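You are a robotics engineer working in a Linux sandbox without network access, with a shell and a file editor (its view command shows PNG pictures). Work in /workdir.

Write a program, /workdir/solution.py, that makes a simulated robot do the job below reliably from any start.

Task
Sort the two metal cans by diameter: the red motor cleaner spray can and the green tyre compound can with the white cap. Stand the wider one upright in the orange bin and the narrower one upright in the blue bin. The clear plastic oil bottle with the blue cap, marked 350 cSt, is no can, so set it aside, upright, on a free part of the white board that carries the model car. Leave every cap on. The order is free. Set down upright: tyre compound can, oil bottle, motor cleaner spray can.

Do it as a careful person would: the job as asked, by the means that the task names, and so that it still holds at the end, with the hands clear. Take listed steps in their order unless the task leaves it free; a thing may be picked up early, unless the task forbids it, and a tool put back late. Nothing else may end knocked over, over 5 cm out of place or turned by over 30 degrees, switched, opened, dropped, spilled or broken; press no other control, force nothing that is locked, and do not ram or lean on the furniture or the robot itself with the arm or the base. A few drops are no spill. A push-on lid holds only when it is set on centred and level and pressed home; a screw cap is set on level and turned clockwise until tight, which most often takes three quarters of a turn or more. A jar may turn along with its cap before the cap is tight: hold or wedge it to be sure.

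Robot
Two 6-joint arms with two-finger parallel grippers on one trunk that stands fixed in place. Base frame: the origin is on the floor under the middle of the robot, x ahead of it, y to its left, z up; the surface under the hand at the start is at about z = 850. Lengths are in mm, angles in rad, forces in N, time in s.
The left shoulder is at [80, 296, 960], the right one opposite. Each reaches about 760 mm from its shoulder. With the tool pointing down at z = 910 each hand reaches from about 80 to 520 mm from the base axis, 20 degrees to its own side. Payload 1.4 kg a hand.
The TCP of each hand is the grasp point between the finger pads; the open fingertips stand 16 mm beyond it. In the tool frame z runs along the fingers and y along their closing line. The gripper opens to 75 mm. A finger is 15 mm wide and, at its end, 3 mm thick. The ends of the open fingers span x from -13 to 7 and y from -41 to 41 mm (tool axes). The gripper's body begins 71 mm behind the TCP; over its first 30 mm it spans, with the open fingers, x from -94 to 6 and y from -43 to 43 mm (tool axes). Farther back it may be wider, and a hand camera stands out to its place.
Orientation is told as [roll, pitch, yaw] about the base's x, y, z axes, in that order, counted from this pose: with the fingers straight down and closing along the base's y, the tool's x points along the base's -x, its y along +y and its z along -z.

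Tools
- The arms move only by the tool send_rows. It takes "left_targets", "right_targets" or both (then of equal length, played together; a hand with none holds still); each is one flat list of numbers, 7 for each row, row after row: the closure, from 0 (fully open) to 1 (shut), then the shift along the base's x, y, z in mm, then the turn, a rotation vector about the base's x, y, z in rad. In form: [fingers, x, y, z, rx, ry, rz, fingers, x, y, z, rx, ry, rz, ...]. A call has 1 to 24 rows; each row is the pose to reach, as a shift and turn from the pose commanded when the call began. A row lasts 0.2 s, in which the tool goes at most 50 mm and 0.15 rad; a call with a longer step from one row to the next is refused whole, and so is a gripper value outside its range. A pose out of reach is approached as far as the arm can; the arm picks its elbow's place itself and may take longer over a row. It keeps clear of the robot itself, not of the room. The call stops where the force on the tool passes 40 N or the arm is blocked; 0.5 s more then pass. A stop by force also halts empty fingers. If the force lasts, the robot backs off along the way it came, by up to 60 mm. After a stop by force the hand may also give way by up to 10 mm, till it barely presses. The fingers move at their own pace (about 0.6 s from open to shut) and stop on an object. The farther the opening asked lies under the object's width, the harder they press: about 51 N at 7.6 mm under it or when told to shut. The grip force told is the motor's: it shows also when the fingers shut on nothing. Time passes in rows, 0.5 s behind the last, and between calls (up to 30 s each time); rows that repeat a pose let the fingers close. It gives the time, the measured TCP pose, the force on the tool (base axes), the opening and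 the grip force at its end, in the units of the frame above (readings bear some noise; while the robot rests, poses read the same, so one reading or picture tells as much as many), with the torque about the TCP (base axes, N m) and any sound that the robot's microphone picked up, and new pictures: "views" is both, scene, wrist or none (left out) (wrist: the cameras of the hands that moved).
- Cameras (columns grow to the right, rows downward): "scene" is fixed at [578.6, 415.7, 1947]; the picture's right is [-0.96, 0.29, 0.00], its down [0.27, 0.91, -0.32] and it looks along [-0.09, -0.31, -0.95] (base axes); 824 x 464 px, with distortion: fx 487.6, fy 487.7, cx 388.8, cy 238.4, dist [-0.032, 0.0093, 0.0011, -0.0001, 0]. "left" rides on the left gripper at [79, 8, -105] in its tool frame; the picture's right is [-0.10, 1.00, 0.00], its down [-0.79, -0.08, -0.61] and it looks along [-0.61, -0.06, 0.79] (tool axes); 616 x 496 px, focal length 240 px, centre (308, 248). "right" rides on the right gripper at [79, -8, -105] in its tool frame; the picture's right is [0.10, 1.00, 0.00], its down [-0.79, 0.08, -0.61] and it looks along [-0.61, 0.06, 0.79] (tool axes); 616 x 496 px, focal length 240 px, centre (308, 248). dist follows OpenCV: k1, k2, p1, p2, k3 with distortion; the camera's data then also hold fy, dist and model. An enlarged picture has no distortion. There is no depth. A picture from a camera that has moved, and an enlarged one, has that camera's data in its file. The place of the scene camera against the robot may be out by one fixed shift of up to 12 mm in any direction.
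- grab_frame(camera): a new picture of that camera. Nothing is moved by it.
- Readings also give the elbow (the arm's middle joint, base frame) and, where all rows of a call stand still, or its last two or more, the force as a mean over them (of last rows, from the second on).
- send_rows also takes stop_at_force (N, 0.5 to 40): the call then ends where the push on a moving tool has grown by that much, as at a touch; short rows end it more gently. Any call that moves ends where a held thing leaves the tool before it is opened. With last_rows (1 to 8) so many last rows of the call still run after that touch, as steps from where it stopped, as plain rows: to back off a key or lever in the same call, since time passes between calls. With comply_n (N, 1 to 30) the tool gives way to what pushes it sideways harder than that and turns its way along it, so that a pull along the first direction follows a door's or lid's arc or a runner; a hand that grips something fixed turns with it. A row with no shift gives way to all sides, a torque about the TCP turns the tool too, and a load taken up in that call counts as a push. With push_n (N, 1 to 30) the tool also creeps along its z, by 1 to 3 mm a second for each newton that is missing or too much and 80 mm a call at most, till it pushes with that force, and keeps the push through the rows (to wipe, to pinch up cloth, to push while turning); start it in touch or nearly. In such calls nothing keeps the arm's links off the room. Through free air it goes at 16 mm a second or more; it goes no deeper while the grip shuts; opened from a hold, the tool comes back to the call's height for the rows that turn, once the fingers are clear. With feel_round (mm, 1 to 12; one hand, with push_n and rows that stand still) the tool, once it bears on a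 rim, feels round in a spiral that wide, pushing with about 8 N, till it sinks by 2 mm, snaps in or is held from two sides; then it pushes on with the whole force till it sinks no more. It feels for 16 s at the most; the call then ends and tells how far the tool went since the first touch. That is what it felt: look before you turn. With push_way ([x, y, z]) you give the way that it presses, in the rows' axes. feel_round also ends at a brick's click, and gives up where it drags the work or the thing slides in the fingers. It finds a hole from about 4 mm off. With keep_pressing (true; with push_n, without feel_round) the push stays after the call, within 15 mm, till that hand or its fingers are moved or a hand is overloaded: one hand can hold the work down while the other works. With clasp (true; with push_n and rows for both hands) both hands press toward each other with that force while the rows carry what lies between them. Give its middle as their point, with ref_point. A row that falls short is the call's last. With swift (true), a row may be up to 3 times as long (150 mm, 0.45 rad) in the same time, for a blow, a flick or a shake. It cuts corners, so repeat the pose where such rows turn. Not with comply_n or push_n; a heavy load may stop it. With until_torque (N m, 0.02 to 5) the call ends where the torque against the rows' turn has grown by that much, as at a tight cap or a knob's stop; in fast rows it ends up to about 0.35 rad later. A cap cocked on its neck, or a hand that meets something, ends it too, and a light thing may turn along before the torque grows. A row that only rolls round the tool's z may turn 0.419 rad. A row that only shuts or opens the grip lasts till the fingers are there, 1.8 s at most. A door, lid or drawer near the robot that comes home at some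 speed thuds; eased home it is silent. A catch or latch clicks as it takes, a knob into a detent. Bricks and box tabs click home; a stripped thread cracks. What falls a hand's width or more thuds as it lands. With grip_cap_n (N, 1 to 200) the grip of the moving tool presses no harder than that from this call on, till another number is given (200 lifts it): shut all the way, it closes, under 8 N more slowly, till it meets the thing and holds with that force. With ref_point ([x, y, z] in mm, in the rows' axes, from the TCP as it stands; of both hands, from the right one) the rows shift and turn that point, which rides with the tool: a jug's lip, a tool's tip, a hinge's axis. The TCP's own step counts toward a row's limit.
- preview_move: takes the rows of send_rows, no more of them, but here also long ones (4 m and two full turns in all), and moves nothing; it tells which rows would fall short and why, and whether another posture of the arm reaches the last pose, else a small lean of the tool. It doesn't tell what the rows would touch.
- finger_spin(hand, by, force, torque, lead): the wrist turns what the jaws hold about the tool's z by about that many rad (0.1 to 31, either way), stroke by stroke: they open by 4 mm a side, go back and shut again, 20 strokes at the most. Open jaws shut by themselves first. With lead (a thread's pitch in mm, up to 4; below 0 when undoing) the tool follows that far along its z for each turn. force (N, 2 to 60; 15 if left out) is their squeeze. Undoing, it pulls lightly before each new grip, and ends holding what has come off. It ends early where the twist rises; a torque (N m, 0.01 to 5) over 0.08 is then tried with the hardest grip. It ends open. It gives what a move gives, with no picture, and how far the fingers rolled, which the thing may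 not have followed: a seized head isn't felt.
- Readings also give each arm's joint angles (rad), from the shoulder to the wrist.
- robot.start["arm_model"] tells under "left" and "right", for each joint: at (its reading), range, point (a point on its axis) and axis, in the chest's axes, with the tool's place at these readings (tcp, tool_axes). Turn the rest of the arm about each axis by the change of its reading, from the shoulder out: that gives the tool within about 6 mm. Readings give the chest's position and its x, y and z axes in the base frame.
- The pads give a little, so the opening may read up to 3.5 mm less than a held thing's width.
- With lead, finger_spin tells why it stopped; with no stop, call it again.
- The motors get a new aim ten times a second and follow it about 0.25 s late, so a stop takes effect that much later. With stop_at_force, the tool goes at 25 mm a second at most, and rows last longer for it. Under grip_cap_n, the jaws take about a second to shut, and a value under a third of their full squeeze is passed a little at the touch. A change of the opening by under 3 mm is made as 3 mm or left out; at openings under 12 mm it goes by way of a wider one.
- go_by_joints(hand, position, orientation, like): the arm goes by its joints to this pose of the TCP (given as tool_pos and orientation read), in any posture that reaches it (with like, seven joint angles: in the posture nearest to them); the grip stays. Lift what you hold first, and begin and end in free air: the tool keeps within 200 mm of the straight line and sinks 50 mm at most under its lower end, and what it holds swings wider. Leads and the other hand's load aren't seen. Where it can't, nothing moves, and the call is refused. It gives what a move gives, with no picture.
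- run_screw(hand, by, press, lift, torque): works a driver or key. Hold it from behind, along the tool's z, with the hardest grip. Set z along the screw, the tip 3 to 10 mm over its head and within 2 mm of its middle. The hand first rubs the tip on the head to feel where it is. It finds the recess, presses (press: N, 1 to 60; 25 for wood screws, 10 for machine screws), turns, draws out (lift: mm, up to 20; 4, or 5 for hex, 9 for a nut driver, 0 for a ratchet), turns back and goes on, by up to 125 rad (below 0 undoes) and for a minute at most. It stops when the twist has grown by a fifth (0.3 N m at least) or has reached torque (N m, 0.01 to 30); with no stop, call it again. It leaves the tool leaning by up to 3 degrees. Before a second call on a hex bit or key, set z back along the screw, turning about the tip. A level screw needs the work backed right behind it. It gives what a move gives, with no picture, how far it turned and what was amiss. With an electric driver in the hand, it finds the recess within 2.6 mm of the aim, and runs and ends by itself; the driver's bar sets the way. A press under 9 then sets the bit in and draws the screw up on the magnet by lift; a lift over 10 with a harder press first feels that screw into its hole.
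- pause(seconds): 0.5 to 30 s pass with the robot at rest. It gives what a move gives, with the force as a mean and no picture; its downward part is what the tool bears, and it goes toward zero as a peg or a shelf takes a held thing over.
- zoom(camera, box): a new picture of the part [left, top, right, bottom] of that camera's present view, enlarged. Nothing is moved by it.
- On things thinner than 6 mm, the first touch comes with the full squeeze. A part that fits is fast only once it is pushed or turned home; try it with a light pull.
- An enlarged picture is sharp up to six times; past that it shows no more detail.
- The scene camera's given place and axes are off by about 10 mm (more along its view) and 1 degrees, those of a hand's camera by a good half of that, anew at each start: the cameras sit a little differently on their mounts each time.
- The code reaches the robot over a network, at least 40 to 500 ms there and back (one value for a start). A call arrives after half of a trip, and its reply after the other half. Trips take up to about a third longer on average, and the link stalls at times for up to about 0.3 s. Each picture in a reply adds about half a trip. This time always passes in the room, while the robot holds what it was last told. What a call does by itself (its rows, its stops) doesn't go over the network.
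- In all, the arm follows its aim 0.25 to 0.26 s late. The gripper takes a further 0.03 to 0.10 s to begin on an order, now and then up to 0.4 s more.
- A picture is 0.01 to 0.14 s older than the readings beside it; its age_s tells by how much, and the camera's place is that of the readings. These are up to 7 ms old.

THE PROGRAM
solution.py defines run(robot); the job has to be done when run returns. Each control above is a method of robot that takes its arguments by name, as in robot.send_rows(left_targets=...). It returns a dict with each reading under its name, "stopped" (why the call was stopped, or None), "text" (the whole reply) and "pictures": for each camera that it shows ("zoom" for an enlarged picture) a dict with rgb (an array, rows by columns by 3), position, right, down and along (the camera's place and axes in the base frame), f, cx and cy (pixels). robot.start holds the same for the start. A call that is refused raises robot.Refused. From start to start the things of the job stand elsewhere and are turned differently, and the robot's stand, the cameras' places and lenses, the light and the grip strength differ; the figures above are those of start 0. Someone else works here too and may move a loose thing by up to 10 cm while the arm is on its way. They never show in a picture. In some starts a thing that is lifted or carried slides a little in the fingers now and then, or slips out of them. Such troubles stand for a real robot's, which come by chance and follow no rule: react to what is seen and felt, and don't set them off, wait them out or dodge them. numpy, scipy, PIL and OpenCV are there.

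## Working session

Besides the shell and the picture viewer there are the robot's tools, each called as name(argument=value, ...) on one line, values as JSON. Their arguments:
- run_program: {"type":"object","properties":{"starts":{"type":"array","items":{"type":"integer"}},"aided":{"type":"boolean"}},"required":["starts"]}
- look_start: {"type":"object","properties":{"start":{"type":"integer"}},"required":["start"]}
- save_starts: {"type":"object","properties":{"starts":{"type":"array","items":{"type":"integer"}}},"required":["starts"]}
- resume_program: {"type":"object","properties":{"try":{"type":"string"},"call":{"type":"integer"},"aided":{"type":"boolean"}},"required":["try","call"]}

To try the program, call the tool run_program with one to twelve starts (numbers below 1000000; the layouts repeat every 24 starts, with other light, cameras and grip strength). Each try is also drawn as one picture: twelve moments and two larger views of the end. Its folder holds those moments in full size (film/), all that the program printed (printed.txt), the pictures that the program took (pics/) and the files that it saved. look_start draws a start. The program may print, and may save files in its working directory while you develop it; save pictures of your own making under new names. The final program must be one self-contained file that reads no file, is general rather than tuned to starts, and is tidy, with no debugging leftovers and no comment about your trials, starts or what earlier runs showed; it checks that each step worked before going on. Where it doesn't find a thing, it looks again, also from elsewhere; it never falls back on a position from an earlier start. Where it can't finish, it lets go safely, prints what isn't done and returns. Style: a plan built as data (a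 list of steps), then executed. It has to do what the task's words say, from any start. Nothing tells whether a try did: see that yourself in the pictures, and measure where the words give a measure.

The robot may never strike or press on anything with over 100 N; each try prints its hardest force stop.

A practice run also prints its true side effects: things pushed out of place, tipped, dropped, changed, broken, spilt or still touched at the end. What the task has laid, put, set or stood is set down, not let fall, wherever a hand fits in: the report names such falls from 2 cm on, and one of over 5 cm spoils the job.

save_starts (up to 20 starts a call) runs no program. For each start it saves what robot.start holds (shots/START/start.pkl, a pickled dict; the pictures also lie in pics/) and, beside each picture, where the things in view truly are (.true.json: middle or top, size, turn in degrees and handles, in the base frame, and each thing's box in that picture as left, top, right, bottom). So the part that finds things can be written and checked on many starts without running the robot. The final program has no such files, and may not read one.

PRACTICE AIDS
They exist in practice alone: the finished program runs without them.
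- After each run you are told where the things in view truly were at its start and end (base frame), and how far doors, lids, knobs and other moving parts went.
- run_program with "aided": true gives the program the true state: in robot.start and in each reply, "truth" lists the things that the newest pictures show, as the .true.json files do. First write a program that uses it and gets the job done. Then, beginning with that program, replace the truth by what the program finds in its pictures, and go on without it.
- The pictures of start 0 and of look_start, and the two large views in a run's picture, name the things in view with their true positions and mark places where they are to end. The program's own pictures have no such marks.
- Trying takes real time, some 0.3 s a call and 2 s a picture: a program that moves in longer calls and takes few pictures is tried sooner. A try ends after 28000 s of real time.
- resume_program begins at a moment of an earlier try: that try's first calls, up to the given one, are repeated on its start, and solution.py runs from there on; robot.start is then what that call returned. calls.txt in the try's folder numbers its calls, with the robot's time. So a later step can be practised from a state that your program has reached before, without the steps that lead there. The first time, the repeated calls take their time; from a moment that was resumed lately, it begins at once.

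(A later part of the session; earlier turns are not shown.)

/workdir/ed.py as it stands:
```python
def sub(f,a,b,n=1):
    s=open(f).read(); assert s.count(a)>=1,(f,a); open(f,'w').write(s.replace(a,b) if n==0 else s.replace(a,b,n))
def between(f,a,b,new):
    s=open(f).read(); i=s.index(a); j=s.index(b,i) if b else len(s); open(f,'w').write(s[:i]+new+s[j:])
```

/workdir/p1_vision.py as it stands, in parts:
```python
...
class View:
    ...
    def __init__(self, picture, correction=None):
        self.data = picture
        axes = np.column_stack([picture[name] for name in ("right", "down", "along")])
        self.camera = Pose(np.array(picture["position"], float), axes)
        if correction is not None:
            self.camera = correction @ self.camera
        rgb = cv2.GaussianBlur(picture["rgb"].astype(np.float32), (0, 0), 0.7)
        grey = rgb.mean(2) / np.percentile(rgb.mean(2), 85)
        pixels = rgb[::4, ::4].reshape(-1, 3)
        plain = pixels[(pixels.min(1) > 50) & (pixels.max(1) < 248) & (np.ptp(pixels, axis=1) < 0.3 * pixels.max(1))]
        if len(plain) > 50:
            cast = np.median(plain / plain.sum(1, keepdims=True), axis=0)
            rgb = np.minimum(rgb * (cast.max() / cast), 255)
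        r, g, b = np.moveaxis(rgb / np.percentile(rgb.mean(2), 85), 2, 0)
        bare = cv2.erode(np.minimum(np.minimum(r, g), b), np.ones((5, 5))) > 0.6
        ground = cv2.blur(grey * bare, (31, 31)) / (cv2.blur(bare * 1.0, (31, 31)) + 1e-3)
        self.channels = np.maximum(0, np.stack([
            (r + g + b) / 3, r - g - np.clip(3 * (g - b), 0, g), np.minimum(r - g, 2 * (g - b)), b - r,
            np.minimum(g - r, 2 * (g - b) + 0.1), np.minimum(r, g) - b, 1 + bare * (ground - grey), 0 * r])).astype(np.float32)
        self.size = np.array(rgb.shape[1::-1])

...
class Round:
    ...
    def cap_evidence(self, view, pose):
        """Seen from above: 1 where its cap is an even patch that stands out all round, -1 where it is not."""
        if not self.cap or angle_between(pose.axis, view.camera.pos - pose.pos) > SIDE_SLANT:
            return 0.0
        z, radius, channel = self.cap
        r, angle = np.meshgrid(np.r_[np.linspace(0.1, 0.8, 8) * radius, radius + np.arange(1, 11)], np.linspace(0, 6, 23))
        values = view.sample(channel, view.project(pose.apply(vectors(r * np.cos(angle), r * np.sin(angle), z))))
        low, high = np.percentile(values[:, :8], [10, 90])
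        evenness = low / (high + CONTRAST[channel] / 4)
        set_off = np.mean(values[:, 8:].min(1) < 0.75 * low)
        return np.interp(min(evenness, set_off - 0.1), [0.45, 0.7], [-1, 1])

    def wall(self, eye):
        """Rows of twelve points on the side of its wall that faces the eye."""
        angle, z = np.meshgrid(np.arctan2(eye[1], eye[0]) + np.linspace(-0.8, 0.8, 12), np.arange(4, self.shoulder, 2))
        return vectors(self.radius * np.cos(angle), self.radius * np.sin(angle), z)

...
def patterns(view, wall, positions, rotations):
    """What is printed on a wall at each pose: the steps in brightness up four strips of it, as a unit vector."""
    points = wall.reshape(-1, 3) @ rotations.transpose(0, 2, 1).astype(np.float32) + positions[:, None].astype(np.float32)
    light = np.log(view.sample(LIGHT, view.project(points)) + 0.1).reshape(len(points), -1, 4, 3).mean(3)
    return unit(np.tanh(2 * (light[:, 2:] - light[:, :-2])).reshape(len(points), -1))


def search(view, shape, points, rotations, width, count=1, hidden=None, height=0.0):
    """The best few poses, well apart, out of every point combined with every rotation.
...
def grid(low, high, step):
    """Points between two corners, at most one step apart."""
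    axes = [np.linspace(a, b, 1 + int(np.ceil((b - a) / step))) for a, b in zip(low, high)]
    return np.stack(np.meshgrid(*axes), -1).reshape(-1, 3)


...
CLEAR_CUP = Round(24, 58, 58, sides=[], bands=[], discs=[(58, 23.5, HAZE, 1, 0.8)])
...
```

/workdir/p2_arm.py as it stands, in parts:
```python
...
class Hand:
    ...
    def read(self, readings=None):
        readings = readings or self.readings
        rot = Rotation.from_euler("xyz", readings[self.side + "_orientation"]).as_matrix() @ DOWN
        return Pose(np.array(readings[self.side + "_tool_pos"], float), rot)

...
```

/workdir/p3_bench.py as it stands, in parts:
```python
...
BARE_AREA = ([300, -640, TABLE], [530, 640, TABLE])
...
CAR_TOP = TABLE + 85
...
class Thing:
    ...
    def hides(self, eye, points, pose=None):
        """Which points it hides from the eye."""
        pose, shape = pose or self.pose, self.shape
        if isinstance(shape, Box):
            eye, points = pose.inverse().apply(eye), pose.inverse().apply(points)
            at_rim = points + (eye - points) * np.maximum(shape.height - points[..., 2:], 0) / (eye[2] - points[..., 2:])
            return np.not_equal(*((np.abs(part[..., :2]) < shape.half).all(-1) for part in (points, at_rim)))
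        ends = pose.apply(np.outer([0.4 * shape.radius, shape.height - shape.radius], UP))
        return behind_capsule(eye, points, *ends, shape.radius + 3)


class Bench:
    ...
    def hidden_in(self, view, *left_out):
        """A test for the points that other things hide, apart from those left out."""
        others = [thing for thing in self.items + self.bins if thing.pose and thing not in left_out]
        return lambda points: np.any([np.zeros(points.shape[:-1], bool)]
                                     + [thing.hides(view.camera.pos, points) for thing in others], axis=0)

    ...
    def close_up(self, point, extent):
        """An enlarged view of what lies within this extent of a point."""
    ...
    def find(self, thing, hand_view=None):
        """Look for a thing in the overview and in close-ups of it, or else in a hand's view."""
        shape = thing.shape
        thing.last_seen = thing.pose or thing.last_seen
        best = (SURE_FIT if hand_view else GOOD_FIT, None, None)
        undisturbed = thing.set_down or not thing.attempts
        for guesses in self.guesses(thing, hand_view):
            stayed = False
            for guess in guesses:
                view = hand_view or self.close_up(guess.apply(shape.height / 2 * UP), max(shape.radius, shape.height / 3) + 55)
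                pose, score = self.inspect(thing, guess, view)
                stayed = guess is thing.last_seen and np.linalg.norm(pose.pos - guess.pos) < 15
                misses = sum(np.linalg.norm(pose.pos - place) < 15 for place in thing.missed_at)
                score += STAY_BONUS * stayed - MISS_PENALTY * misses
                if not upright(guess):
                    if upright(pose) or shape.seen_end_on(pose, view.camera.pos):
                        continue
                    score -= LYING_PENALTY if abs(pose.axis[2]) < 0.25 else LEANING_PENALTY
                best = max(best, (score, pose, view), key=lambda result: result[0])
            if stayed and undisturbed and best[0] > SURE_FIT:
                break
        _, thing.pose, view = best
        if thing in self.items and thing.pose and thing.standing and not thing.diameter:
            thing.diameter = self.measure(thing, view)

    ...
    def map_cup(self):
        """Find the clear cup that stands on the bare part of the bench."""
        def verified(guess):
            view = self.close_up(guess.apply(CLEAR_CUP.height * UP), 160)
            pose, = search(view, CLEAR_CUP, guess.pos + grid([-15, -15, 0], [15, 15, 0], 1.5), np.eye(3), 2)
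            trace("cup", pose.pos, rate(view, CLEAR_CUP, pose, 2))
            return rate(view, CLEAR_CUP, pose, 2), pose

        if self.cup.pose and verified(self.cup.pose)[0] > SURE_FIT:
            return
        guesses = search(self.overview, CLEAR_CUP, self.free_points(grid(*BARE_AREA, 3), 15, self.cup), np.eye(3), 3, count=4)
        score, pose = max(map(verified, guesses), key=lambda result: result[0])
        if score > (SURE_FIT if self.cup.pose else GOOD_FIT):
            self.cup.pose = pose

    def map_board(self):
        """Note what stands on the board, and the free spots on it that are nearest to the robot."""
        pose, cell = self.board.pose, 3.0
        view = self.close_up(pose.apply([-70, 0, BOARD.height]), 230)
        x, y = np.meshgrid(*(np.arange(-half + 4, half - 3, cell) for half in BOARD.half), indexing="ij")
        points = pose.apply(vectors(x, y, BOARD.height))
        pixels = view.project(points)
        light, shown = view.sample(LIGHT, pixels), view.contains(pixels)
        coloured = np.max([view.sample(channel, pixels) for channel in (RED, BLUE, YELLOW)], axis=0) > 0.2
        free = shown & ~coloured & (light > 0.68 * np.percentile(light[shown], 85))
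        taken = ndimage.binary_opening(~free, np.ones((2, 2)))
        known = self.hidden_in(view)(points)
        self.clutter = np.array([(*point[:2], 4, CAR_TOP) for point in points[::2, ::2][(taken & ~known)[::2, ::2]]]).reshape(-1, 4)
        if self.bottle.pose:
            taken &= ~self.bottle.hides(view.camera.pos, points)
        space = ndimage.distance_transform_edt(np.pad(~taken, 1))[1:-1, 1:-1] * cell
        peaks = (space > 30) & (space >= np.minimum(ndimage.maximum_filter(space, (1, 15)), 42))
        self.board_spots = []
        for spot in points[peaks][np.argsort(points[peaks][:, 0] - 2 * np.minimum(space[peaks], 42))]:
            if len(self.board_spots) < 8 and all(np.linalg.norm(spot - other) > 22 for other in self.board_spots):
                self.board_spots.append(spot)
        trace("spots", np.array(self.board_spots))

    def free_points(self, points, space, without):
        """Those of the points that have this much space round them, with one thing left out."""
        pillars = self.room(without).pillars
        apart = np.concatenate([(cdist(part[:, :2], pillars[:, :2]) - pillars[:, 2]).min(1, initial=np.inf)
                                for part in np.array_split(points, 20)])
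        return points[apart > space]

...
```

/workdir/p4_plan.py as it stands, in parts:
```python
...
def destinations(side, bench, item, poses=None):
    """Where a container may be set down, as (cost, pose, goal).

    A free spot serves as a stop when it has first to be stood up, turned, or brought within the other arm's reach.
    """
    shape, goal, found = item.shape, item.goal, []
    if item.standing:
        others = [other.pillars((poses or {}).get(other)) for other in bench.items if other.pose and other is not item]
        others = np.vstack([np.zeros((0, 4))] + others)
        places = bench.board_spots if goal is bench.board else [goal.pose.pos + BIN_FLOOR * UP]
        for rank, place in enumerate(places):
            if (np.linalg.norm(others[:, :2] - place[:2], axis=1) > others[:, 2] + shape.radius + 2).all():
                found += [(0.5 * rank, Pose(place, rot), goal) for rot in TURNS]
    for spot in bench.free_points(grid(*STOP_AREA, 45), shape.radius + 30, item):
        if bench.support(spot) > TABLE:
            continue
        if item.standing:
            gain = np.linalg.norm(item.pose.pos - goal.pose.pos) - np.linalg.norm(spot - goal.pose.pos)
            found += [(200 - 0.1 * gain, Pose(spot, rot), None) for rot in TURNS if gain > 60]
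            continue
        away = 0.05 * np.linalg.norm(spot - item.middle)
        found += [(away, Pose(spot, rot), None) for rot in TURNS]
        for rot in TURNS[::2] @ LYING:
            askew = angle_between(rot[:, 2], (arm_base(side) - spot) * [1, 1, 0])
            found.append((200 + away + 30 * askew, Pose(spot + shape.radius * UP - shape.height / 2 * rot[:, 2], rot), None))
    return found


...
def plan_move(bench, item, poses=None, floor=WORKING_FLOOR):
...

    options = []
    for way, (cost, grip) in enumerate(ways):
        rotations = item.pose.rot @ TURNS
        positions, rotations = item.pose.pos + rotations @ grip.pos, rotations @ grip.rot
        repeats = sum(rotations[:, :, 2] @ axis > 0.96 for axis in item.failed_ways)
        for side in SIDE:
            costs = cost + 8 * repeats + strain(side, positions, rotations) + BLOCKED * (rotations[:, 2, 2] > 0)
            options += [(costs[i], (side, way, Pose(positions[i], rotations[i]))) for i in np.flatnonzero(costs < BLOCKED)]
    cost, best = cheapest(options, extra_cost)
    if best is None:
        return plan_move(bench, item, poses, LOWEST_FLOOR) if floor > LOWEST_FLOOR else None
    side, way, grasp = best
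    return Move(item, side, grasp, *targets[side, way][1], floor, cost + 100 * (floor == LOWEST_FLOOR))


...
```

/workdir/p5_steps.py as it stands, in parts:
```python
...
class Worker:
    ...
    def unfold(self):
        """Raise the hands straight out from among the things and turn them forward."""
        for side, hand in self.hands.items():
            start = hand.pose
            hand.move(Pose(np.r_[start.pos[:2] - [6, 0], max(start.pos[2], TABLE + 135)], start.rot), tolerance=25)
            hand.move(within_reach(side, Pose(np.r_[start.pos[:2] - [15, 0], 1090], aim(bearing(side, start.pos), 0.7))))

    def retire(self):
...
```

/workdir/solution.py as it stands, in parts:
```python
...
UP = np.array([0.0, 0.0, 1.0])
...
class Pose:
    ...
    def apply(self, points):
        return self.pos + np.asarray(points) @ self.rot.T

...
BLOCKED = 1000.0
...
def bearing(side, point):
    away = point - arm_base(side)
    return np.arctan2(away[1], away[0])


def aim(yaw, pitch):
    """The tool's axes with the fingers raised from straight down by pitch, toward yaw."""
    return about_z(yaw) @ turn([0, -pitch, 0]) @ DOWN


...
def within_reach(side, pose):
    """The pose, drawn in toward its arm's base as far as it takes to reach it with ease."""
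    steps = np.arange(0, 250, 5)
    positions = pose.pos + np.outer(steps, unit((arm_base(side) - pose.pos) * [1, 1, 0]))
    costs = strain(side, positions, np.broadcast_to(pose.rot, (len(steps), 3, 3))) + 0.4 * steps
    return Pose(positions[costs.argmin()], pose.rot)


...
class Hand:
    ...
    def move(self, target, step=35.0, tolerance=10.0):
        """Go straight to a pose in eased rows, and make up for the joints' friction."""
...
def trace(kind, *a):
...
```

run_program(starts=[86,91,92,93,94,95,96,97], aided=true)

```text
start 86: the program ran to its end; ended at 318 s after 169 calls; force stops 0; side effects: none; picture: runs/025_start86/film.png
truly, at the start (base frame, mm): tyre compound can middle [527.0, 20.0, 897.0], turned -90.0 degrees; parts bin middle [415.0, -76.0, 875.0], turned -98.0 degrees; damper oil bottle middle [377.0, 144.0, 905.0], turned -164.0 degrees; set-up board middle [808.0, 200.0, 860.0], turned -90.0 degrees; motor cleaner can middle [497.0, 244.0, 939.0], turned 169.0 degrees; parts bin middle [418.0, 483.0, 875.0], turned 118.0 degrees; measuring cup middle [380.0, 220.0, 879.0], turned -90.0 degrees; oil bottle cap middle [377.0, 144.0, 955.0], turned -164.0 degrees; spray button middle [497.0, 244.0, 1037.0], slid to -0.0 (shut 0.0, open 3.0); dusting brush middle [638.0, -294.0, 858.0], turned -20.0 degrees; tools drawer middle [481.0, -400.0, 652.0], slid to 0.0 (shut 0.0, open 380.0); spur gear middle [660.0, -154.0, 859.0], turned -90.0 degrees; parts tray middle [660.0, -130.0, 863.0], turned -90.0 degrees; spur gear middle [660.0, -104.0, 859.0], turned -90.0 degrees; dauber cap middle [526.0, 20.0, 907.0], turned -90.0 degrees; rear axle middle [649.0, 192.0, 904.0], turned to 0.0 degrees (shut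 0.0, open 360.0)
truly, at the end (base frame, mm): tyre compound can middle [419.0, -80.0, 899.0], turned -144.0 degrees; parts bin middle [417.0, -78.0, 875.0], turned -98.0 degrees; damper oil bottle middle [649.0, 306.0, 922.0], turned -83.0 degrees; set-up board middle [808.0, 200.0, 860.0], turned -90.0 degrees; motor cleaner can middle [423.0, 487.0, 943.0], turned -157.0 degrees; parts bin middle [420.0, 484.0, 875.0], turned 118.0 degrees; spray button middle [423.0, 487.0, 1041.0], slid to -0.0 (shut 0.0, open 3.0)
truly, parts that move: spray button slides from 0 (shut) to 3 (open) mm: -0 at the start, -0 to -0 on the way, -0 at the end; tools drawer slides from 0 (shut) to 380 (open) mm: 0 at the start, 0 to 0 on the way, 0 at the end; rear axle turns from 0 (shut) to 360 (open) degrees: 0 at the start, 0 to 0 on the way, 0 at the end; wheel hub turns from 0 (shut) to 360 (open) degrees: 0 at the start, 0 to 0 on the way, 0 at the end; pinion gear turns from 0 (shut) to 360 (open) degrees: -0 at the start, -0 to -0 on the way, -0 at the end; lap timer reset key slides from 0 (shut) to 1 (open) mm: -0 at the start, -0 to -0 on the way, -0 at the end
Done: the tyre compound can (52 mm across) stands in its place, the blue bin.
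Done: the motor cleaner spray can (66 mm across) stands in its place, the orange bin.
Done: the oil bottle (37 mm across) stands in its place, the white board.

start 91: the program ran to its end; ended at 304 s after 179 calls; force stops 0; side effects: none; picture: runs/025_start91/film.png
truly, at the start (base frame, mm): tyre compound can middle [527.0, 20.0, 897.0], turned -90.0 degrees; parts bin middle [389.0, -107.0, 875.0], turned 18.0 degrees; damper oil bottle middle [444.0, 153.0, 905.0], turned 167.0 degrees; set-up board middle [808.0, 200.0, 860.0], turned -90.0 degrees; motor cleaner can middle [489.0, 325.0, 939.0], turned 103.0 degrees; parts bin middle [387.0, 471.0, 875.0], turned 107.0 degrees; measuring cup middle [380.0, 220.0, 879.0], turned -90.0 degrees; oil bottle cap middle [444.0, 153.0, 955.0], turned 167.0 degrees; spray button middle [489.0, 325.0, 1037.0], slid to -0.0 (shut 0.0, open 3.0); dusting brush middle [638.0, -294.0, 858.0], turned -20.0 degrees; tools drawer middle [481.0, -400.0, 652.0], slid to 0.0 (shut 0.0, open 380.0); spur gear middle [660.0, -154.0, 859.0], turned -90.0 degrees; parts tray middle [660.0, -130.0, 863.0], turned -90.0 degrees; spur gear middle [660.0, -104.0, 859.0], turned -90.0 degrees; dauber cap middle [526.0, 20.0, 907.0], turned -90.0 degrees; rear axle middle [649.0, 192.0, 904.0], turned to 0.0 degrees (shut 0.0, open 360.0)
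truly, at the end (base frame, mm): tyre compound can middle [399.0, -100.0, 899.0], turned -134.0 degrees; parts bin middle [394.0, -104.0, 875.0], turned 19.0 degrees; damper oil bottle middle [651.0, 301.0, 922.0], turned 178.0 degrees; set-up board middle [808.0, 200.0, 860.0], turned -90.0 degrees; motor cleaner can middle [386.0, 473.0, 943.0], turned 127.0 degrees; parts bin middle [390.0, 473.0, 875.0], turned 107.0 degrees; spray button middle [386.0, 473.0, 1041.0], slid to -0.0 (shut 0.0, open 3.0); measuring cup middle [380.0, 220.0, 879.0], turned -90.0 degrees
truly, parts that move: spray button slides from 0 (shut) to 3 (open) mm: -0 at the start, -0 to -0 on the way, -0 at the end; tools drawer slides from 0 (shut) to 380 (open) mm: 0 at the start, 0 to 0 on the way, 0 at the end; rear axle turns from 0 (shut) to 360 (open) degrees: 0 at the start, 0 to 0 on the way, 0 at the end; wheel hub turns from 0 (shut) to 360 (open) degrees: 0 at the start, 0 to 0 on the way, 0 at the end; pinion gear turns from 0 (shut) to 360 (open) degrees: -0 at the start, -0 to -0 on the way, -0 at the end
Done: the tyre compound can (52 mm across) stands in its place, the blue bin.
Done: the motor cleaner spray can (66 mm across) stands in its place, the orange bin.
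Done: the oil bottle (37 mm across) stands in its place, the white board.

start 92: the program ran to its end; ended at 353 s after 195 calls; force stops 0; side effects: none; picture: runs/025_start92/film.png
truly, at the start (base frame, mm): tyre compound can middle [527.0, -80.0, 897.0], turned -90.0 degrees; parts bin middle [346.0, -185.0, 875.0], turned 56.0 degrees; damper oil bottle middle [448.0, 87.0, 905.0], turned 171.0 degrees; set-up board middle [808.0, 100.0, 860.0], turned -90.0 degrees; motor cleaner can middle [521.0, 262.0, 941.0], turned 90.0 degrees; parts bin middle [369.0, 292.0, 875.0], turned 66.0 degrees; measuring cup middle [380.0, 120.0, 879.0], turned -90.0 degrees; oil bottle cap middle [448.0, 87.0, 955.0], turned 171.0 degrees; spray button middle [516.0, 262.0, 1038.0], slid to -0.0 (shut 0.0, open 3.0); rear axle middle [649.0, 92.0, 904.0], turned to 0.0 degrees (shut 0.0, open 360.0); wheel hub middle [649.0, 54.0, 904.0], turned to 0.0 degrees (shut 0.0, open 360.0); dauber cap middle [526.0, -80.0, 907.0], turned -90.0 degrees; pinion gear middle [671.0, 67.0, 907.0], turned to -0.0 degrees (shut 0.0, open 360.0); tools drawer middle [481.0, -500.0, 652.0], slid to 0.0 (shut 0.0, open 380.0); dusting brush middle [638.0, -394.0, 858.0], turned -20.0 degrees; spur gear middle [660.0, -254.0, 859.0], turned -90.0 degrees
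truly, at the end (base frame, mm): tyre compound can middle [351.0, -180.0, 899.0], turned -67.0 degrees; parts bin middle [350.0, -184.0, 875.0], turned 56.0 degrees; damper oil bottle middle [653.0, 200.0, 922.0], turned -167.0 degrees; set-up board middle [808.0, 100.0, 860.0], turned -90.0 degrees; motor cleaner can middle [375.0, 291.0, 943.0], turned 89.0 degrees; parts bin middle [374.0, 291.0, 875.0], turned 66.0 degrees; spray button middle [375.0, 291.0, 1041.0], slid to -0.0 (shut 0.0, open 3.0)
truly, parts that move: spray button slides from 0 (shut) to 3 (open) mm: -0 at the start, -0 to -0 on the way, -0 at the end; rear axle turns from 0 (shut) to 360 (open) degrees: 0 at the start, 0 to 0 on the way, 0 at the end; wheel hub turns from 0 (shut) to 360 (open) degrees: 0 at the start, 0 to 0 on the way, 0 at the end; pinion gear turns from 0 (shut) to 360 (open) degrees: -0 at the start, -0 to -0 on the way, -0 at the end; tools drawer slides from 0 (shut) to 380 (open) mm: 0 at the start, 0 to 0 on the way, 0 at the end
Done: the tyre compound can (53 mm across) stands in its place, the blue bin.
Done: the motor cleaner spray can (67 mm across) stands in its place, the orange bin.
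Done: the oil bottle (38 mm across) stands in its place, the white board.

start 93: the program ran to its end; ended at 315 s after 176 calls; force stops 0; side effects: none; picture: runs/025_start93/film.png
truly, at the start (base frame, mm): tyre compound can middle [527.0, -280.0, 897.0], turned -90.0 degrees; parts bin middle [409.0, -250.0, 875.0], turned 93.0 degrees; damper oil bottle middle [451.0, -107.0, 905.0], turned -41.0 degrees; set-up board middle [808.0, -100.0, 860.0], turned -90.0 degrees; motor cleaner can middle [515.0, 40.0, 939.0], turned -90.0 degrees; parts bin middle [380.0, 156.0, 875.0], turned 154.0 degrees; battery pack middle [650.0, 320.0, 862.0], turned -83.0 degrees; lap timer reset key middle [658.0, 477.0, 866.0], slid to -0.0 (shut 0.0, open 1.0); spray button middle [515.0, 40.0, 1037.0], slid to -0.0 (shut 0.0, open 3.0); battery pack middle [718.0, 275.0, 862.0], turned -86.0 degrees; tools drawer middle [481.0, -700.0, 652.0], slid to 0.0 (shut 0.0, open 380.0); lap timer start key middle [658.0, 503.0, 866.0], slid to -0.0 (shut 0.0, open 1.0); pocket lap timer middle [670.0, 490.0, 859.0], turned -90.0 degrees; cleaning swab middle [715.0, 152.0, 855.0], turned -22.0 degrees; measuring cup middle [380.0, -80.0, 879.0], turned -90.0 degrees; dauber cap middle [526.0, -280.0, 907.0], turned -90.0 degrees
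truly, at the end (base frame, mm): tyre compound can middle [410.0, -248.0, 899.0], turned -9.0 degrees; parts bin middle [409.0, -250.0, 875.0], turned 93.0 degrees; damper oil bottle middle [648.0, -204.0, 922.0], turned -18.0 degrees; set-up board middle [808.0, -100.0, 860.0], turned -90.0 degrees; motor cleaner can middle [389.0, 153.0, 943.0], turned -79.0 degrees; parts bin middle [384.0, 154.0, 875.0], turned 154.0 degrees; spray button middle [389.0, 153.0, 1041.0], slid to -0.0 (shut 0.0, open 3.0); dauber cap middle [410.0, -248.0, 909.0], turned -9.0 degrees
truly, parts that move: lap timer reset key slides from 0 (shut) to 1 (open) mm: -0 at the start, -0 to -0 on the way, -0 at the end; spray button slides from 0 (shut) to 3 (open) mm: -0 at the start, -0 to -0 on the way, -0 at the end; tools drawer slides from 0 (shut) to 380 (open) mm: 0 at the start, 0 to 0 on the way, 0 at the end; lap timer start key slides from 0 (shut) to 1 (open) mm: -0 at the start, -0 to -0 on the way, -0 at the end; wheel hub turns from 0 (shut) to 360 (open) degrees: 0 at the start, 0 to 0 on the way, 0 at the end; rear axle turns from 0 (shut) to 360 (open) degrees: 0 at the start, 0 to 0 on the way, 0 at the end; pinion gear turns from 0 (shut) to 360 (open) degrees: -0 at the start, -0 to -0 on the way, -0 at the end
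Done: the tyre compound can (54 mm across) stands in its place, the blue bin.
Done: the motor cleaner spray can (66 mm across) stands in its place, the orange bin.
Done: the oil bottle (38 mm across) stands in its place, the white board.

start 94: the program ran to its end; ended at 292 s after 174 calls; force stops 0; side effects: none; picture: runs/025_start94/film.png
truly, at the start (base frame, mm): tyre compound can middle [527.0, -80.0, 897.0], turned -90.0 degrees; parts bin middle [349.0, -70.0, 875.0], turned 53.0 degrees; damper oil bottle middle [510.0, 207.0, 905.0], turned -47.0 degrees; set-up board middle [808.0, 100.0, 860.0], turned -90.0 degrees; motor cleaner can middle [514.0, 288.0, 939.0], turned 85.0 degrees; parts bin middle [376.0, 267.0, 875.0], turned -48.0 degrees; spray button middle [514.0, 288.0, 1037.0], slid to -0.0 (shut 0.0, open 3.0); oil bottle cap middle [510.0, 207.0, 955.0], turned -47.0 degrees; dauber cap middle [526.0, -80.0, 907.0], turned -90.0 degrees; spur gear middle [660.0, -254.0, 859.0], turned -90.0 degrees; dusting brush middle [638.0, -394.0, 858.0], turned -20.0 degrees; parts tray middle [660.0, -230.0, 863.0], turned -90.0 degrees; spur gear middle [660.0, -204.0, 859.0], turned -90.0 degrees; measuring cup middle [380.0, 120.0, 879.0], turned -90.0 degrees; battery pack middle [650.0, 520.0, 862.0], turned -83.0 degrees; battery pack middle [718.0, 475.0, 862.0], turned -86.0 degrees
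truly, at the end (base frame, mm): tyre compound can middle [356.0, -63.0, 899.0], turned -80.0 degrees; parts bin middle [351.0, -69.0, 875.0], turned 52.0 degrees; damper oil bottle middle [654.0, 198.0, 922.0], turned -1.0 degrees; set-up board middle [808.0, 100.0, 860.0], turned -90.0 degrees; motor cleaner can middle [384.0, 265.0, 943.0], turned 72.0 degrees; parts bin middle [380.0, 266.0, 875.0], turned -48.0 degrees; spray button middle [384.0, 265.0, 1041.0], slid to -0.0 (shut 0.0, open 3.0)
truly, parts that move: spray button slides from 0 (shut) to 3 (open) mm: -0 at the start, -0 to -0 on the way, -0 at the end; wheel hub turns from 0 (shut) to 360 (open) degrees: 0 at the start, 0 to 0 on the way, 0 at the end; pinion gear turns from 0 (shut) to 360 (open) degrees: -0 at the start, -0 to -0 on the way, -0 at the end; rear axle turns from 0 (shut) to 360 (open) degrees: 0 at the start, 0 to 0 on the way, 0 at the end
Done: the tyre compound can (54 mm across) stands in its place, the blue bin.
Done: the motor cleaner spray can (67 mm across) stands in its place, the orange bin.
Done: the oil bottle (38 mm across) stands in its place, the white board.

start 95: the program ran to its end; ended at 338 s after 172 calls; force stops 0; side effects: none; picture: runs/025_start95/film.png
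truly, at the start (base frame, mm): tyre compound can middle [527.0, -80.0, 897.0], turned -90.0 degrees; parts bin middle [422.0, -130.0, 875.0], turned -174.0 degrees; damper oil bottle middle [470.0, -18.0, 905.0], turned 5.0 degrees; set-up board middle [808.0, 100.0, 860.0], turned -90.0 degrees; motor cleaner can middle [515.0, 240.0, 939.0], turned -90.0 degrees; parts bin middle [353.0, 246.0, 875.0], turned 75.0 degrees; measuring cup middle [380.0, 120.0, 879.0], turned -90.0 degrees; dauber cap middle [526.0, -80.0, 907.0], turned -90.0 degrees; spray button middle [515.0, 240.0, 1037.0], slid to -0.0 (shut 0.0, open 3.0); spur gear middle [660.0, -254.0, 859.0], turned -90.0 degrees; parts tray middle [660.0, -230.0, 863.0], turned -90.0 degrees; spur gear middle [660.0, -204.0, 859.0], turned -90.0 degrees; oil bottle cap middle [470.0, -18.0, 955.0], turned 5.0 degrees; rear axle middle [649.0, 92.0, 904.0], turned to 0.0 degrees (shut 0.0, open 360.0); sponge middle [750.0, -500.0, 869.0]; battery pack middle [650.0, 520.0, 862.0], turned -83.0 degrees
truly, at the end (base frame, mm): tyre compound can middle [432.0, -128.0, 899.0], turned -98.0 degrees; parts bin middle [427.0, -127.0, 875.0], turned -174.0 degrees; damper oil bottle middle [648.0, 204.0, 922.0], turned 62.0 degrees; set-up board middle [808.0, 100.0, 860.0], turned -90.0 degrees; motor cleaner can middle [371.0, 247.0, 943.0], turned -90.0 degrees; parts bin middle [366.0, 249.0, 875.0], turned 74.0 degrees; spray button middle [371.0, 247.0, 1041.0], slid to -0.0 (shut 0.0, open 3.0)
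truly, parts that move: spray button slides from 0 (shut) to 3 (open) mm: -0 at the start, -0 to -0 on the way, -0 at the end; rear axle turns from 0 (shut) to 360 (open) degrees: 0 at the start, 0 to 0 on the way, 0 at the end; wheel hub turns from 0 (shut) to 360 (open) degrees: 0 at the start, 0 to 0 on the way, 0 at the end; pinion gear turns from 0 (shut) to 360 (open) degrees: -0 at the start, -0 to -0 on the way, -0 at the end
Done: the tyre compound can (54 mm across) stands in its place, the blue bin.
Done: the motor cleaner spray can (66 mm across) stands in its place, the orange bin.
Done: the oil bottle (38 mm across) stands in its place, the white board.

start 96: the program ran to its end; ended at 319 s after 169 calls; force stops 0; side effects: none; picture: runs/025_start96/film.png
truly, at the start (base frame, mm): tyre compound can middle [527.0, -30.0, 897.0], turned -90.0 degrees; parts bin middle [376.0, -71.0, 875.0], turned 170.0 degrees; damper oil bottle middle [482.0, 118.0, 905.0], turned -22.0 degrees; set-up board middle [808.0, 150.0, 860.0], turned -90.0 degrees; motor cleaner can middle [436.0, 276.0, 939.0], turned 75.0 degrees; parts bin middle [412.0, 442.0, 875.0], turned 19.0 degrees; measuring cup middle [380.0, 170.0, 879.0], turned -90.0 degrees; spray button middle [436.0, 276.0, 1037.0], slid to -0.0 (shut 0.0, open 3.0); oil bottle cap middle [482.0, 118.0, 955.0], turned -22.0 degrees; dusting brush middle [638.0, -344.0, 858.0], turned -20.0 degrees; spur gear middle [660.0, -204.0, 859.0], turned -90.0 degrees; parts tray middle [660.0, -180.0, 863.0], turned -90.0 degrees; spur gear middle [660.0, -154.0, 859.0], turned -90.0 degrees; dauber cap middle [526.0, -30.0, 907.0], turned -90.0 degrees; rear axle middle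 [649.0, 142.0, 904.0], turned to 0.0 degrees (shut 0.0, open 360.0); wheel hub middle [649.0, 104.0, 904.0], turned to 0.0 degrees (shut 0.0, open 360.0)
truly, at the end (base frame, mm): tyre compound can middle [383.0, -78.0, 899.0], turned -83.0 degrees; parts bin middle [379.0, -75.0, 875.0], turned 170.0 degrees; damper oil bottle middle [651.0, 252.0, 922.0], turned -26.0 degrees; set-up board middle [808.0, 150.0, 860.0], turned -90.0 degrees; motor cleaner can middle [425.0, 446.0, 943.0], turned 102.0 degrees; parts bin middle [420.0, 445.0, 875.0], turned 19.0 degrees; spray button middle [425.0, 446.0, 1041.0], slid to -0.0 (shut 0.0, open 3.0)
truly, parts that move: spray button slides from 0 (shut) to 3 (open) mm: -0 at the start, -0 to -0 on the way, -0 at the end; rear axle turns from 0 (shut) to 360 (open) degrees: 0 at the start, 0 to 0 on the way, 0 at the end; wheel hub turns from 0 (shut) to 360 (open) degrees: 0 at the start, 0 to 0 on the way, 0 at the end; tyres drawer slides from 0 (shut) to 380 (open) mm: 0 at the start, 0 to 0 on the way, 0 at the end; pinion gear turns from 0 (shut) to 360 (open) degrees: -0 at the start, -0 to -0 on the way, -0 at the end; lap timer reset key slides from 0 (shut) to 1 (open) mm: -0 at the start, -0 to -0 on the way, -0 at the end; lap timer start key slides from 0 (shut) to 1 (open) mm: -0 at the start, -0 to -0 on the way, -0 at the end
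Done: the tyre compound can (52 mm across) stands in its place, the blue bin.
Done: the motor cleaner spray can (67 mm across) stands in its place, the orange bin.
Done: the oil bottle (37 mm across) stands in its place, the white board.

start 97: the program ran to its end; ended at 302 s after 170 calls; force stops 0; side effects: none; picture: runs/025_start97/film.png
truly, at the start (base frame, mm): tyre compound can middle [527.0, -30.0, 897.0], turned -90.0 degrees; parts bin middle [376.0, -67.0, 875.0], turned 18.0 degrees; damper oil bottle middle [516.0, 64.0, 905.0], turned -11.0 degrees; set-up board middle [808.0, 150.0, 860.0], turned -90.0 degrees; motor cleaner can middle [499.0, 293.0, 939.0], turned 123.0 degrees; parts bin middle [441.0, 436.0, 875.0], turned 74.0 degrees; measuring cup middle [380.0, 170.0, 879.0], turned -90.0 degrees; spray button middle [499.0, 293.0, 1037.0], slid to -0.0 (shut 0.0, open 3.0); dusting brush middle [638.0, -344.0, 858.0], turned -20.0 degrees; spur gear middle [660.0, -204.0, 859.0], turned -90.0 degrees; parts tray middle [660.0, -180.0, 863.0], turned -90.0 degrees; tools drawer middle [481.0, -450.0, 652.0], slid to 0.0 (shut 0.0, open 380.0); dauber cap middle [526.0, -30.0, 907.0], turned -90.0 degrees; spur gear middle [660.0, -154.0, 859.0], turned -90.0 degrees; oil bottle cap middle [516.0, 64.0, 955.0], turned -11.0 degrees; rear axle middle [649.0, 142.0, 904.0], turned to 0.0 degrees (shut 0.0, open 360.0)
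truly, at the end (base frame, mm): tyre compound can middle [385.0, -63.0, 899.0], turned -89.0 degrees; parts bin middle [380.0, -64.0, 875.0], turned 18.0 degrees; damper oil bottle middle [652.0, 256.0, 922.0], turned 1.0 degrees; set-up board middle [808.0, 150.0, 860.0], turned -90.0 degrees; motor cleaner can middle [446.0, 436.0, 943.0], turned 146.0 degrees; parts bin middle [445.0, 437.0, 875.0], turned 74.0 degrees; spray button middle [446.0, 436.0, 1041.0], slid to -0.0 (shut 0.0, open 3.0)
truly, parts that move: spray button slides from 0 (shut) to 3 (open) mm: -0 at the start, -0 to -0 on the way, -0 at the end; tools drawer slides from 0 (shut) to 380 (open) mm: 0 at the start, 0 to 0 on the way, 0 at the end; rear axle turns from 0 (shut) to 360 (open) degrees: 0 at the start, 0 to 0 on the way, 0 at the end; wheel hub turns from 0 (shut) to 360 (open) degrees: 0 at the start, 0 to 0 on the way, 0 at the end; pinion gear turns from 0 (shut) to 360 (open) degrees: -0 at the start, -0 to -0 on the way, -0 at the end; lap timer reset key slides from 0 (shut) to 1 (open) mm: -0 at the start, -0 to -0 on the way, -0 at the end
Done: the tyre compound can (54 mm across) stands in its place, the blue bin.
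Done: the motor cleaner spray can (67 mm across) stands in its place, the orange bin.
Done: the oil bottle (40 mm across) stands in its place, the white board.
```

```bash
cd /workdir && python3 summ.py 025 | cut -c1-260; cat > mkfinal.sh <<'EOF'
#!/bin/bash
cd /workdir; cat p0_head.py p1_vision.py p2_arm.py p3_bench.py p4_plan.py p5_steps.py | grep -v '^\s*trace(' | python3 -c "import sys; print(sys.stdin.read().rstrip())" > solution.py; python3 -m py_compile solution.py
EOF
chmod +x mkfinal.sh; ./mkfinal.sh; grep -n trace solution.py; wc solution.py; python3 -m pyflakes solution.py 2>&1 | head; awk 'length>125' solution.py | wc -l; cat p8_move.py
```

```text
025_start86 surveys 4 extra 15 Fmax 15 cost 0.7,10.8,6.7 | sight 25:whit:23:0.86 | load  
025_start91 surveys 4 extra 15 Fmax 16 cost 7.2,0.7,7.3 | sight  | load  
025_start92 surveys 4 extra 24 Fmax 14 cost 5.6,0.6,9.7 | sight  | load  
025_start93 surveys 4 extra 15 Fmax 12 cost 9.5,10.8,0.5 | sight  | load  
025_start94 surveys 4 extra 15 Fmax 14 cost 3.8,2.3,24.2 | sight  | load  
025_start95 surveys 4 extra 15 Fmax 13 cost 0.5,21.3,4.3 | sight  | load  
025_start96 surveys 4 extra 15 Fmax 14 cost 7.1,0.5,10.2 | sight  | load  
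025_start97 surveys 4 extra 15 Fmax 14 cost 4.8,0.4,13.6 | sight  | load  
 1468  8854 73018 solution.py
python3.13: No module named pyflakes
4


import random
_approach, _carry = Worker.approach, Worker.carry
_done = set()


def _fake_move(self, thing):
    bench = self.bench
    rng = random.Random(int(abs(bench.robot.start["right_tool_pos"][0] * 10 + bench.robot.start["left_tool_pos"][1] * 7)) + len(_done))
    _done.add(thing)
    x, y = bench.overview.project(thing.middle).astype(int)
    bench.first_overview.channels[:HAZE, max(y - 25, 0):y + 25, max(x - 25, 0):x + 25] += 1
    others = bench.room(without=thing).pillars
    for _ in range(200):
        a, r = rng.uniform(0, 6.28), rng.uniform(15, 100)
        pose = thing.pose.shifted(r * np.array([np.cos(a), np.sin(a), 0]))
        P = thing.pillars(pose)
        if 320 < pose.pos[0] < 535 and (cdist(P[:, :2], others[:, :2]) - others[:, 2]).min() > P[0, 2] + 15:
            trace("FAKE", thing.name, pose.pos - thing.pose.pos)
            thing.pose = pose
            return


def _test_approach(self, item):
    if item not in _done:
        _fake_move(self, item)
    _approach(self, item)


def _test_carry(self, item):
    if item.goal not in _done and item.goal is not self.bench.board:
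        _fake_move(self, item.goal)
    _carry(self, item)


Worker.approach, Worker.carry = _test_approach, _test_carry
```

```bash
cd /workdir && cat > /tmp/unused.py <<'EOF'
import ast,collections
src=open('solution.py').read(); t=ast.parse(src)
loads=collections.Counter(); attrs=collections.Counter()
for n in ast.walk(t):
    if isinstance(n,ast.Name) and isinstance(n.ctx,ast.Load): loads[n.id]+=1
    if isinstance(n,ast.Attribute) and isinstance(n.ctx,ast.Load): attrs[n.attr]+=1
for n in t.body:
    names=[]
    if isinstance(n,(ast.FunctionDef,ast.ClassDef)): names=[n.name]
    elif isinstance(n,ast.Assign): names=[x.id for tg in n.targets for x in ast.walk(tg) if isinstance(x,ast.Name)]
    elif isinstance(n,(ast.Import,ast.ImportFrom)): names=[a.asname or a.name for a in n.names]
    for x in names:
        if not loads[x]: print('global unused',x)
for c in t.body:
    if isinstance(c,ast.ClassDef):
        for f in c.body:
            if isinstance(f,ast.FunctionDef) and not attrs[f.name] and not f.name.startswith('__') and '"%s"'%f.name not in src: print('method unused',c.name,f.name)
for n in ast.walk(t):
    if isinstance(n,ast.Attribute) and isinstance(n.ctx,ast.Store) and not attrs[n.attr]: print('attr unused',n.attr)
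    if isinstance(n,ast.FunctionDef):
        st={x.id for x in ast.walk(n) if isinstance(x,ast.Name) and isinstance(x.ctx,ast.Store)}|{a.arg for a in n.args.args}
        ld={x.id for x in ast.walk(n) if isinstance(x,ast.Name) and isinstance(x.ctx,ast.Load)}
        for x in st-ld-{'_','self'}: print('local unused',n.name,x)
EOF
python3 /tmp/unused.py; awk 'length>120 {print FILENAME": "FNR": "length}' p[0-5]*.py
```

```text
global unused run
p1_vision.py: 33: 127
p1_vision.py: 110: 122
p1_vision.py: 233: 122
p3_bench.py: 63: 121
p3_bench.py: 206: 127
p3_bench.py: 241: 126
p3_bench.py: 258: 132
p4_plan.py: 105: 125
p4_plan.py: 161: 123
p5_steps.py: 98: 121
```

```bash
cd /workdir && cat > /tmp/e1.py <<'EOF'
from ed import *
sub('p1_vision.py', '''            np.minimum(g - r, 2 * (g - b) + 0.1), np.minimum(r, g) - b, 1 + bare * (ground - grey), 0 * r])).astype(np.float32)
''', '''            np.minimum(g - r, 2 * (g - b) + 0.1), np.minimum(r, g) - b, 1 + bare * (ground - grey), 0 * r,
        ])).astype(np.float32)
''')
sub('p1_vision.py', '''        r, angle = np.meshgrid(np.r_[np.linspace(0.1, 0.8, 8) * radius, radius + np.arange(1, 11)], np.linspace(0, 6, 23))
''', '''        radii = np.r_[np.linspace(0.1, 0.8, 8) * radius, radius + np.arange(1, 11)]
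        r, angle = np.meshgrid(radii, np.linspace(0, 6, 23))
''')
sub('p1_vision.py', '''    points = wall.reshape(-1, 3) @ rotations.transpose(0, 2, 1).astype(np.float32) + positions[:, None].astype(np.float32)
''', '''    turns = rotations.transpose(0, 2, 1).astype(np.float32)
    points = wall.reshape(-1, 3) @ turns + positions[:, None].astype(np.float32)
''')
sub('p3_bench.py', '''            at_rim = points + (eye - points) * np.maximum(shape.height - points[..., 2:], 0) / (eye[2] - points[..., 2:])
''', '''            z = points[..., 2:]
            at_rim = points + (eye - points) * np.maximum(shape.height - z, 0) / (eye[2] - z)
''')
sub('p3_bench.py', '''                view = hand_view or self.close_up(guess.apply(shape.height / 2 * UP), max(shape.radius, shape.height / 3) + 55)
''', '''                view = hand_view or self.close_up(guess.apply(shape.height / 2 * UP), extent)
''')
sub('p3_bench.py', '''        shape = thing.shape
        thing.last_seen = thing.pose or thing.last_seen
''', '''        shape = thing.shape
        extent = max(shape.radius, shape.height / 3) + 55
        thing.last_seen = thing.pose or thing.last_seen
''')
sub('p3_bench.py', '''        guesses = search(self.overview, CLEAR_CUP, self.free_points(grid(*BARE_AREA, 3), 15, self.cup), np.eye(3), 3, count=4)
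''', '''        points = self.free_points(grid(*BARE_AREA, 3), 15, self.cup)
        guesses = search(self.overview, CLEAR_CUP, points, np.eye(3), 3, count=4)
''')
sub('p3_bench.py', '''        known = self.hidden_in(view)(points)
        self.clutter = np.array([(*point[:2], 4, CAR_TOP) for point in points[::2, ::2][(taken & ~known)[::2, ::2]]]).reshape(-1, 4)
''', '''        unknown = points[::2, ::2][(taken & ~self.hidden_in(view)(points))[::2, ::2]]
        self.clutter = np.array([(*point[:2], 4, CAR_TOP) for point in unknown]).reshape(-1, 4)
''')
sub('p4_plan.py', '''            found.append((200 + away + 30 * askew, Pose(spot + shape.radius * UP - shape.height / 2 * rot[:, 2], rot), None))
''', '''            lying = Pose(spot + shape.radius * UP - shape.height / 2 * rot[:, 2], rot)
            found.append((200 + away + 30 * askew, lying, None))
''')
sub('p4_plan.py', '''            options += [(costs[i], (side, way, Pose(positions[i], rotations[i]))) for i in np.flatnonzero(costs < BLOCKED)]
''', '''            options += [(costs[i], (side, way, Pose(positions[i], rotations[i])))
                        for i in np.flatnonzero(costs < BLOCKED)]
''')
sub('p5_steps.py', '''            hand.move(within_reach(side, Pose(np.r_[start.pos[:2] - [15, 0], 1090], aim(bearing(side, start.pos), 0.7))))
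''', '''            raised = Pose(np.r_[start.pos[:2] - [15, 0], 1090], aim(bearing(side, start.pos), 0.7))
            hand.move(within_reach(side, raised))
''')
EOF
PYTHONPATH=. python3 /tmp/e1.py && ./mkfinal.sh && python3 /tmp/unused.py; awk 'length>120' solution.py | wc -l; cp solution.py final_v1.py; md5sum solution.py
```

```text
global unused run
0
7762e7ac30d3abbc9e1defcea3579db2  solution.py
```

run_program(starts=[58,59])

```text
start 58: the simulator could not run this start; take another

start 59: the simulator could not run this start; take another
```

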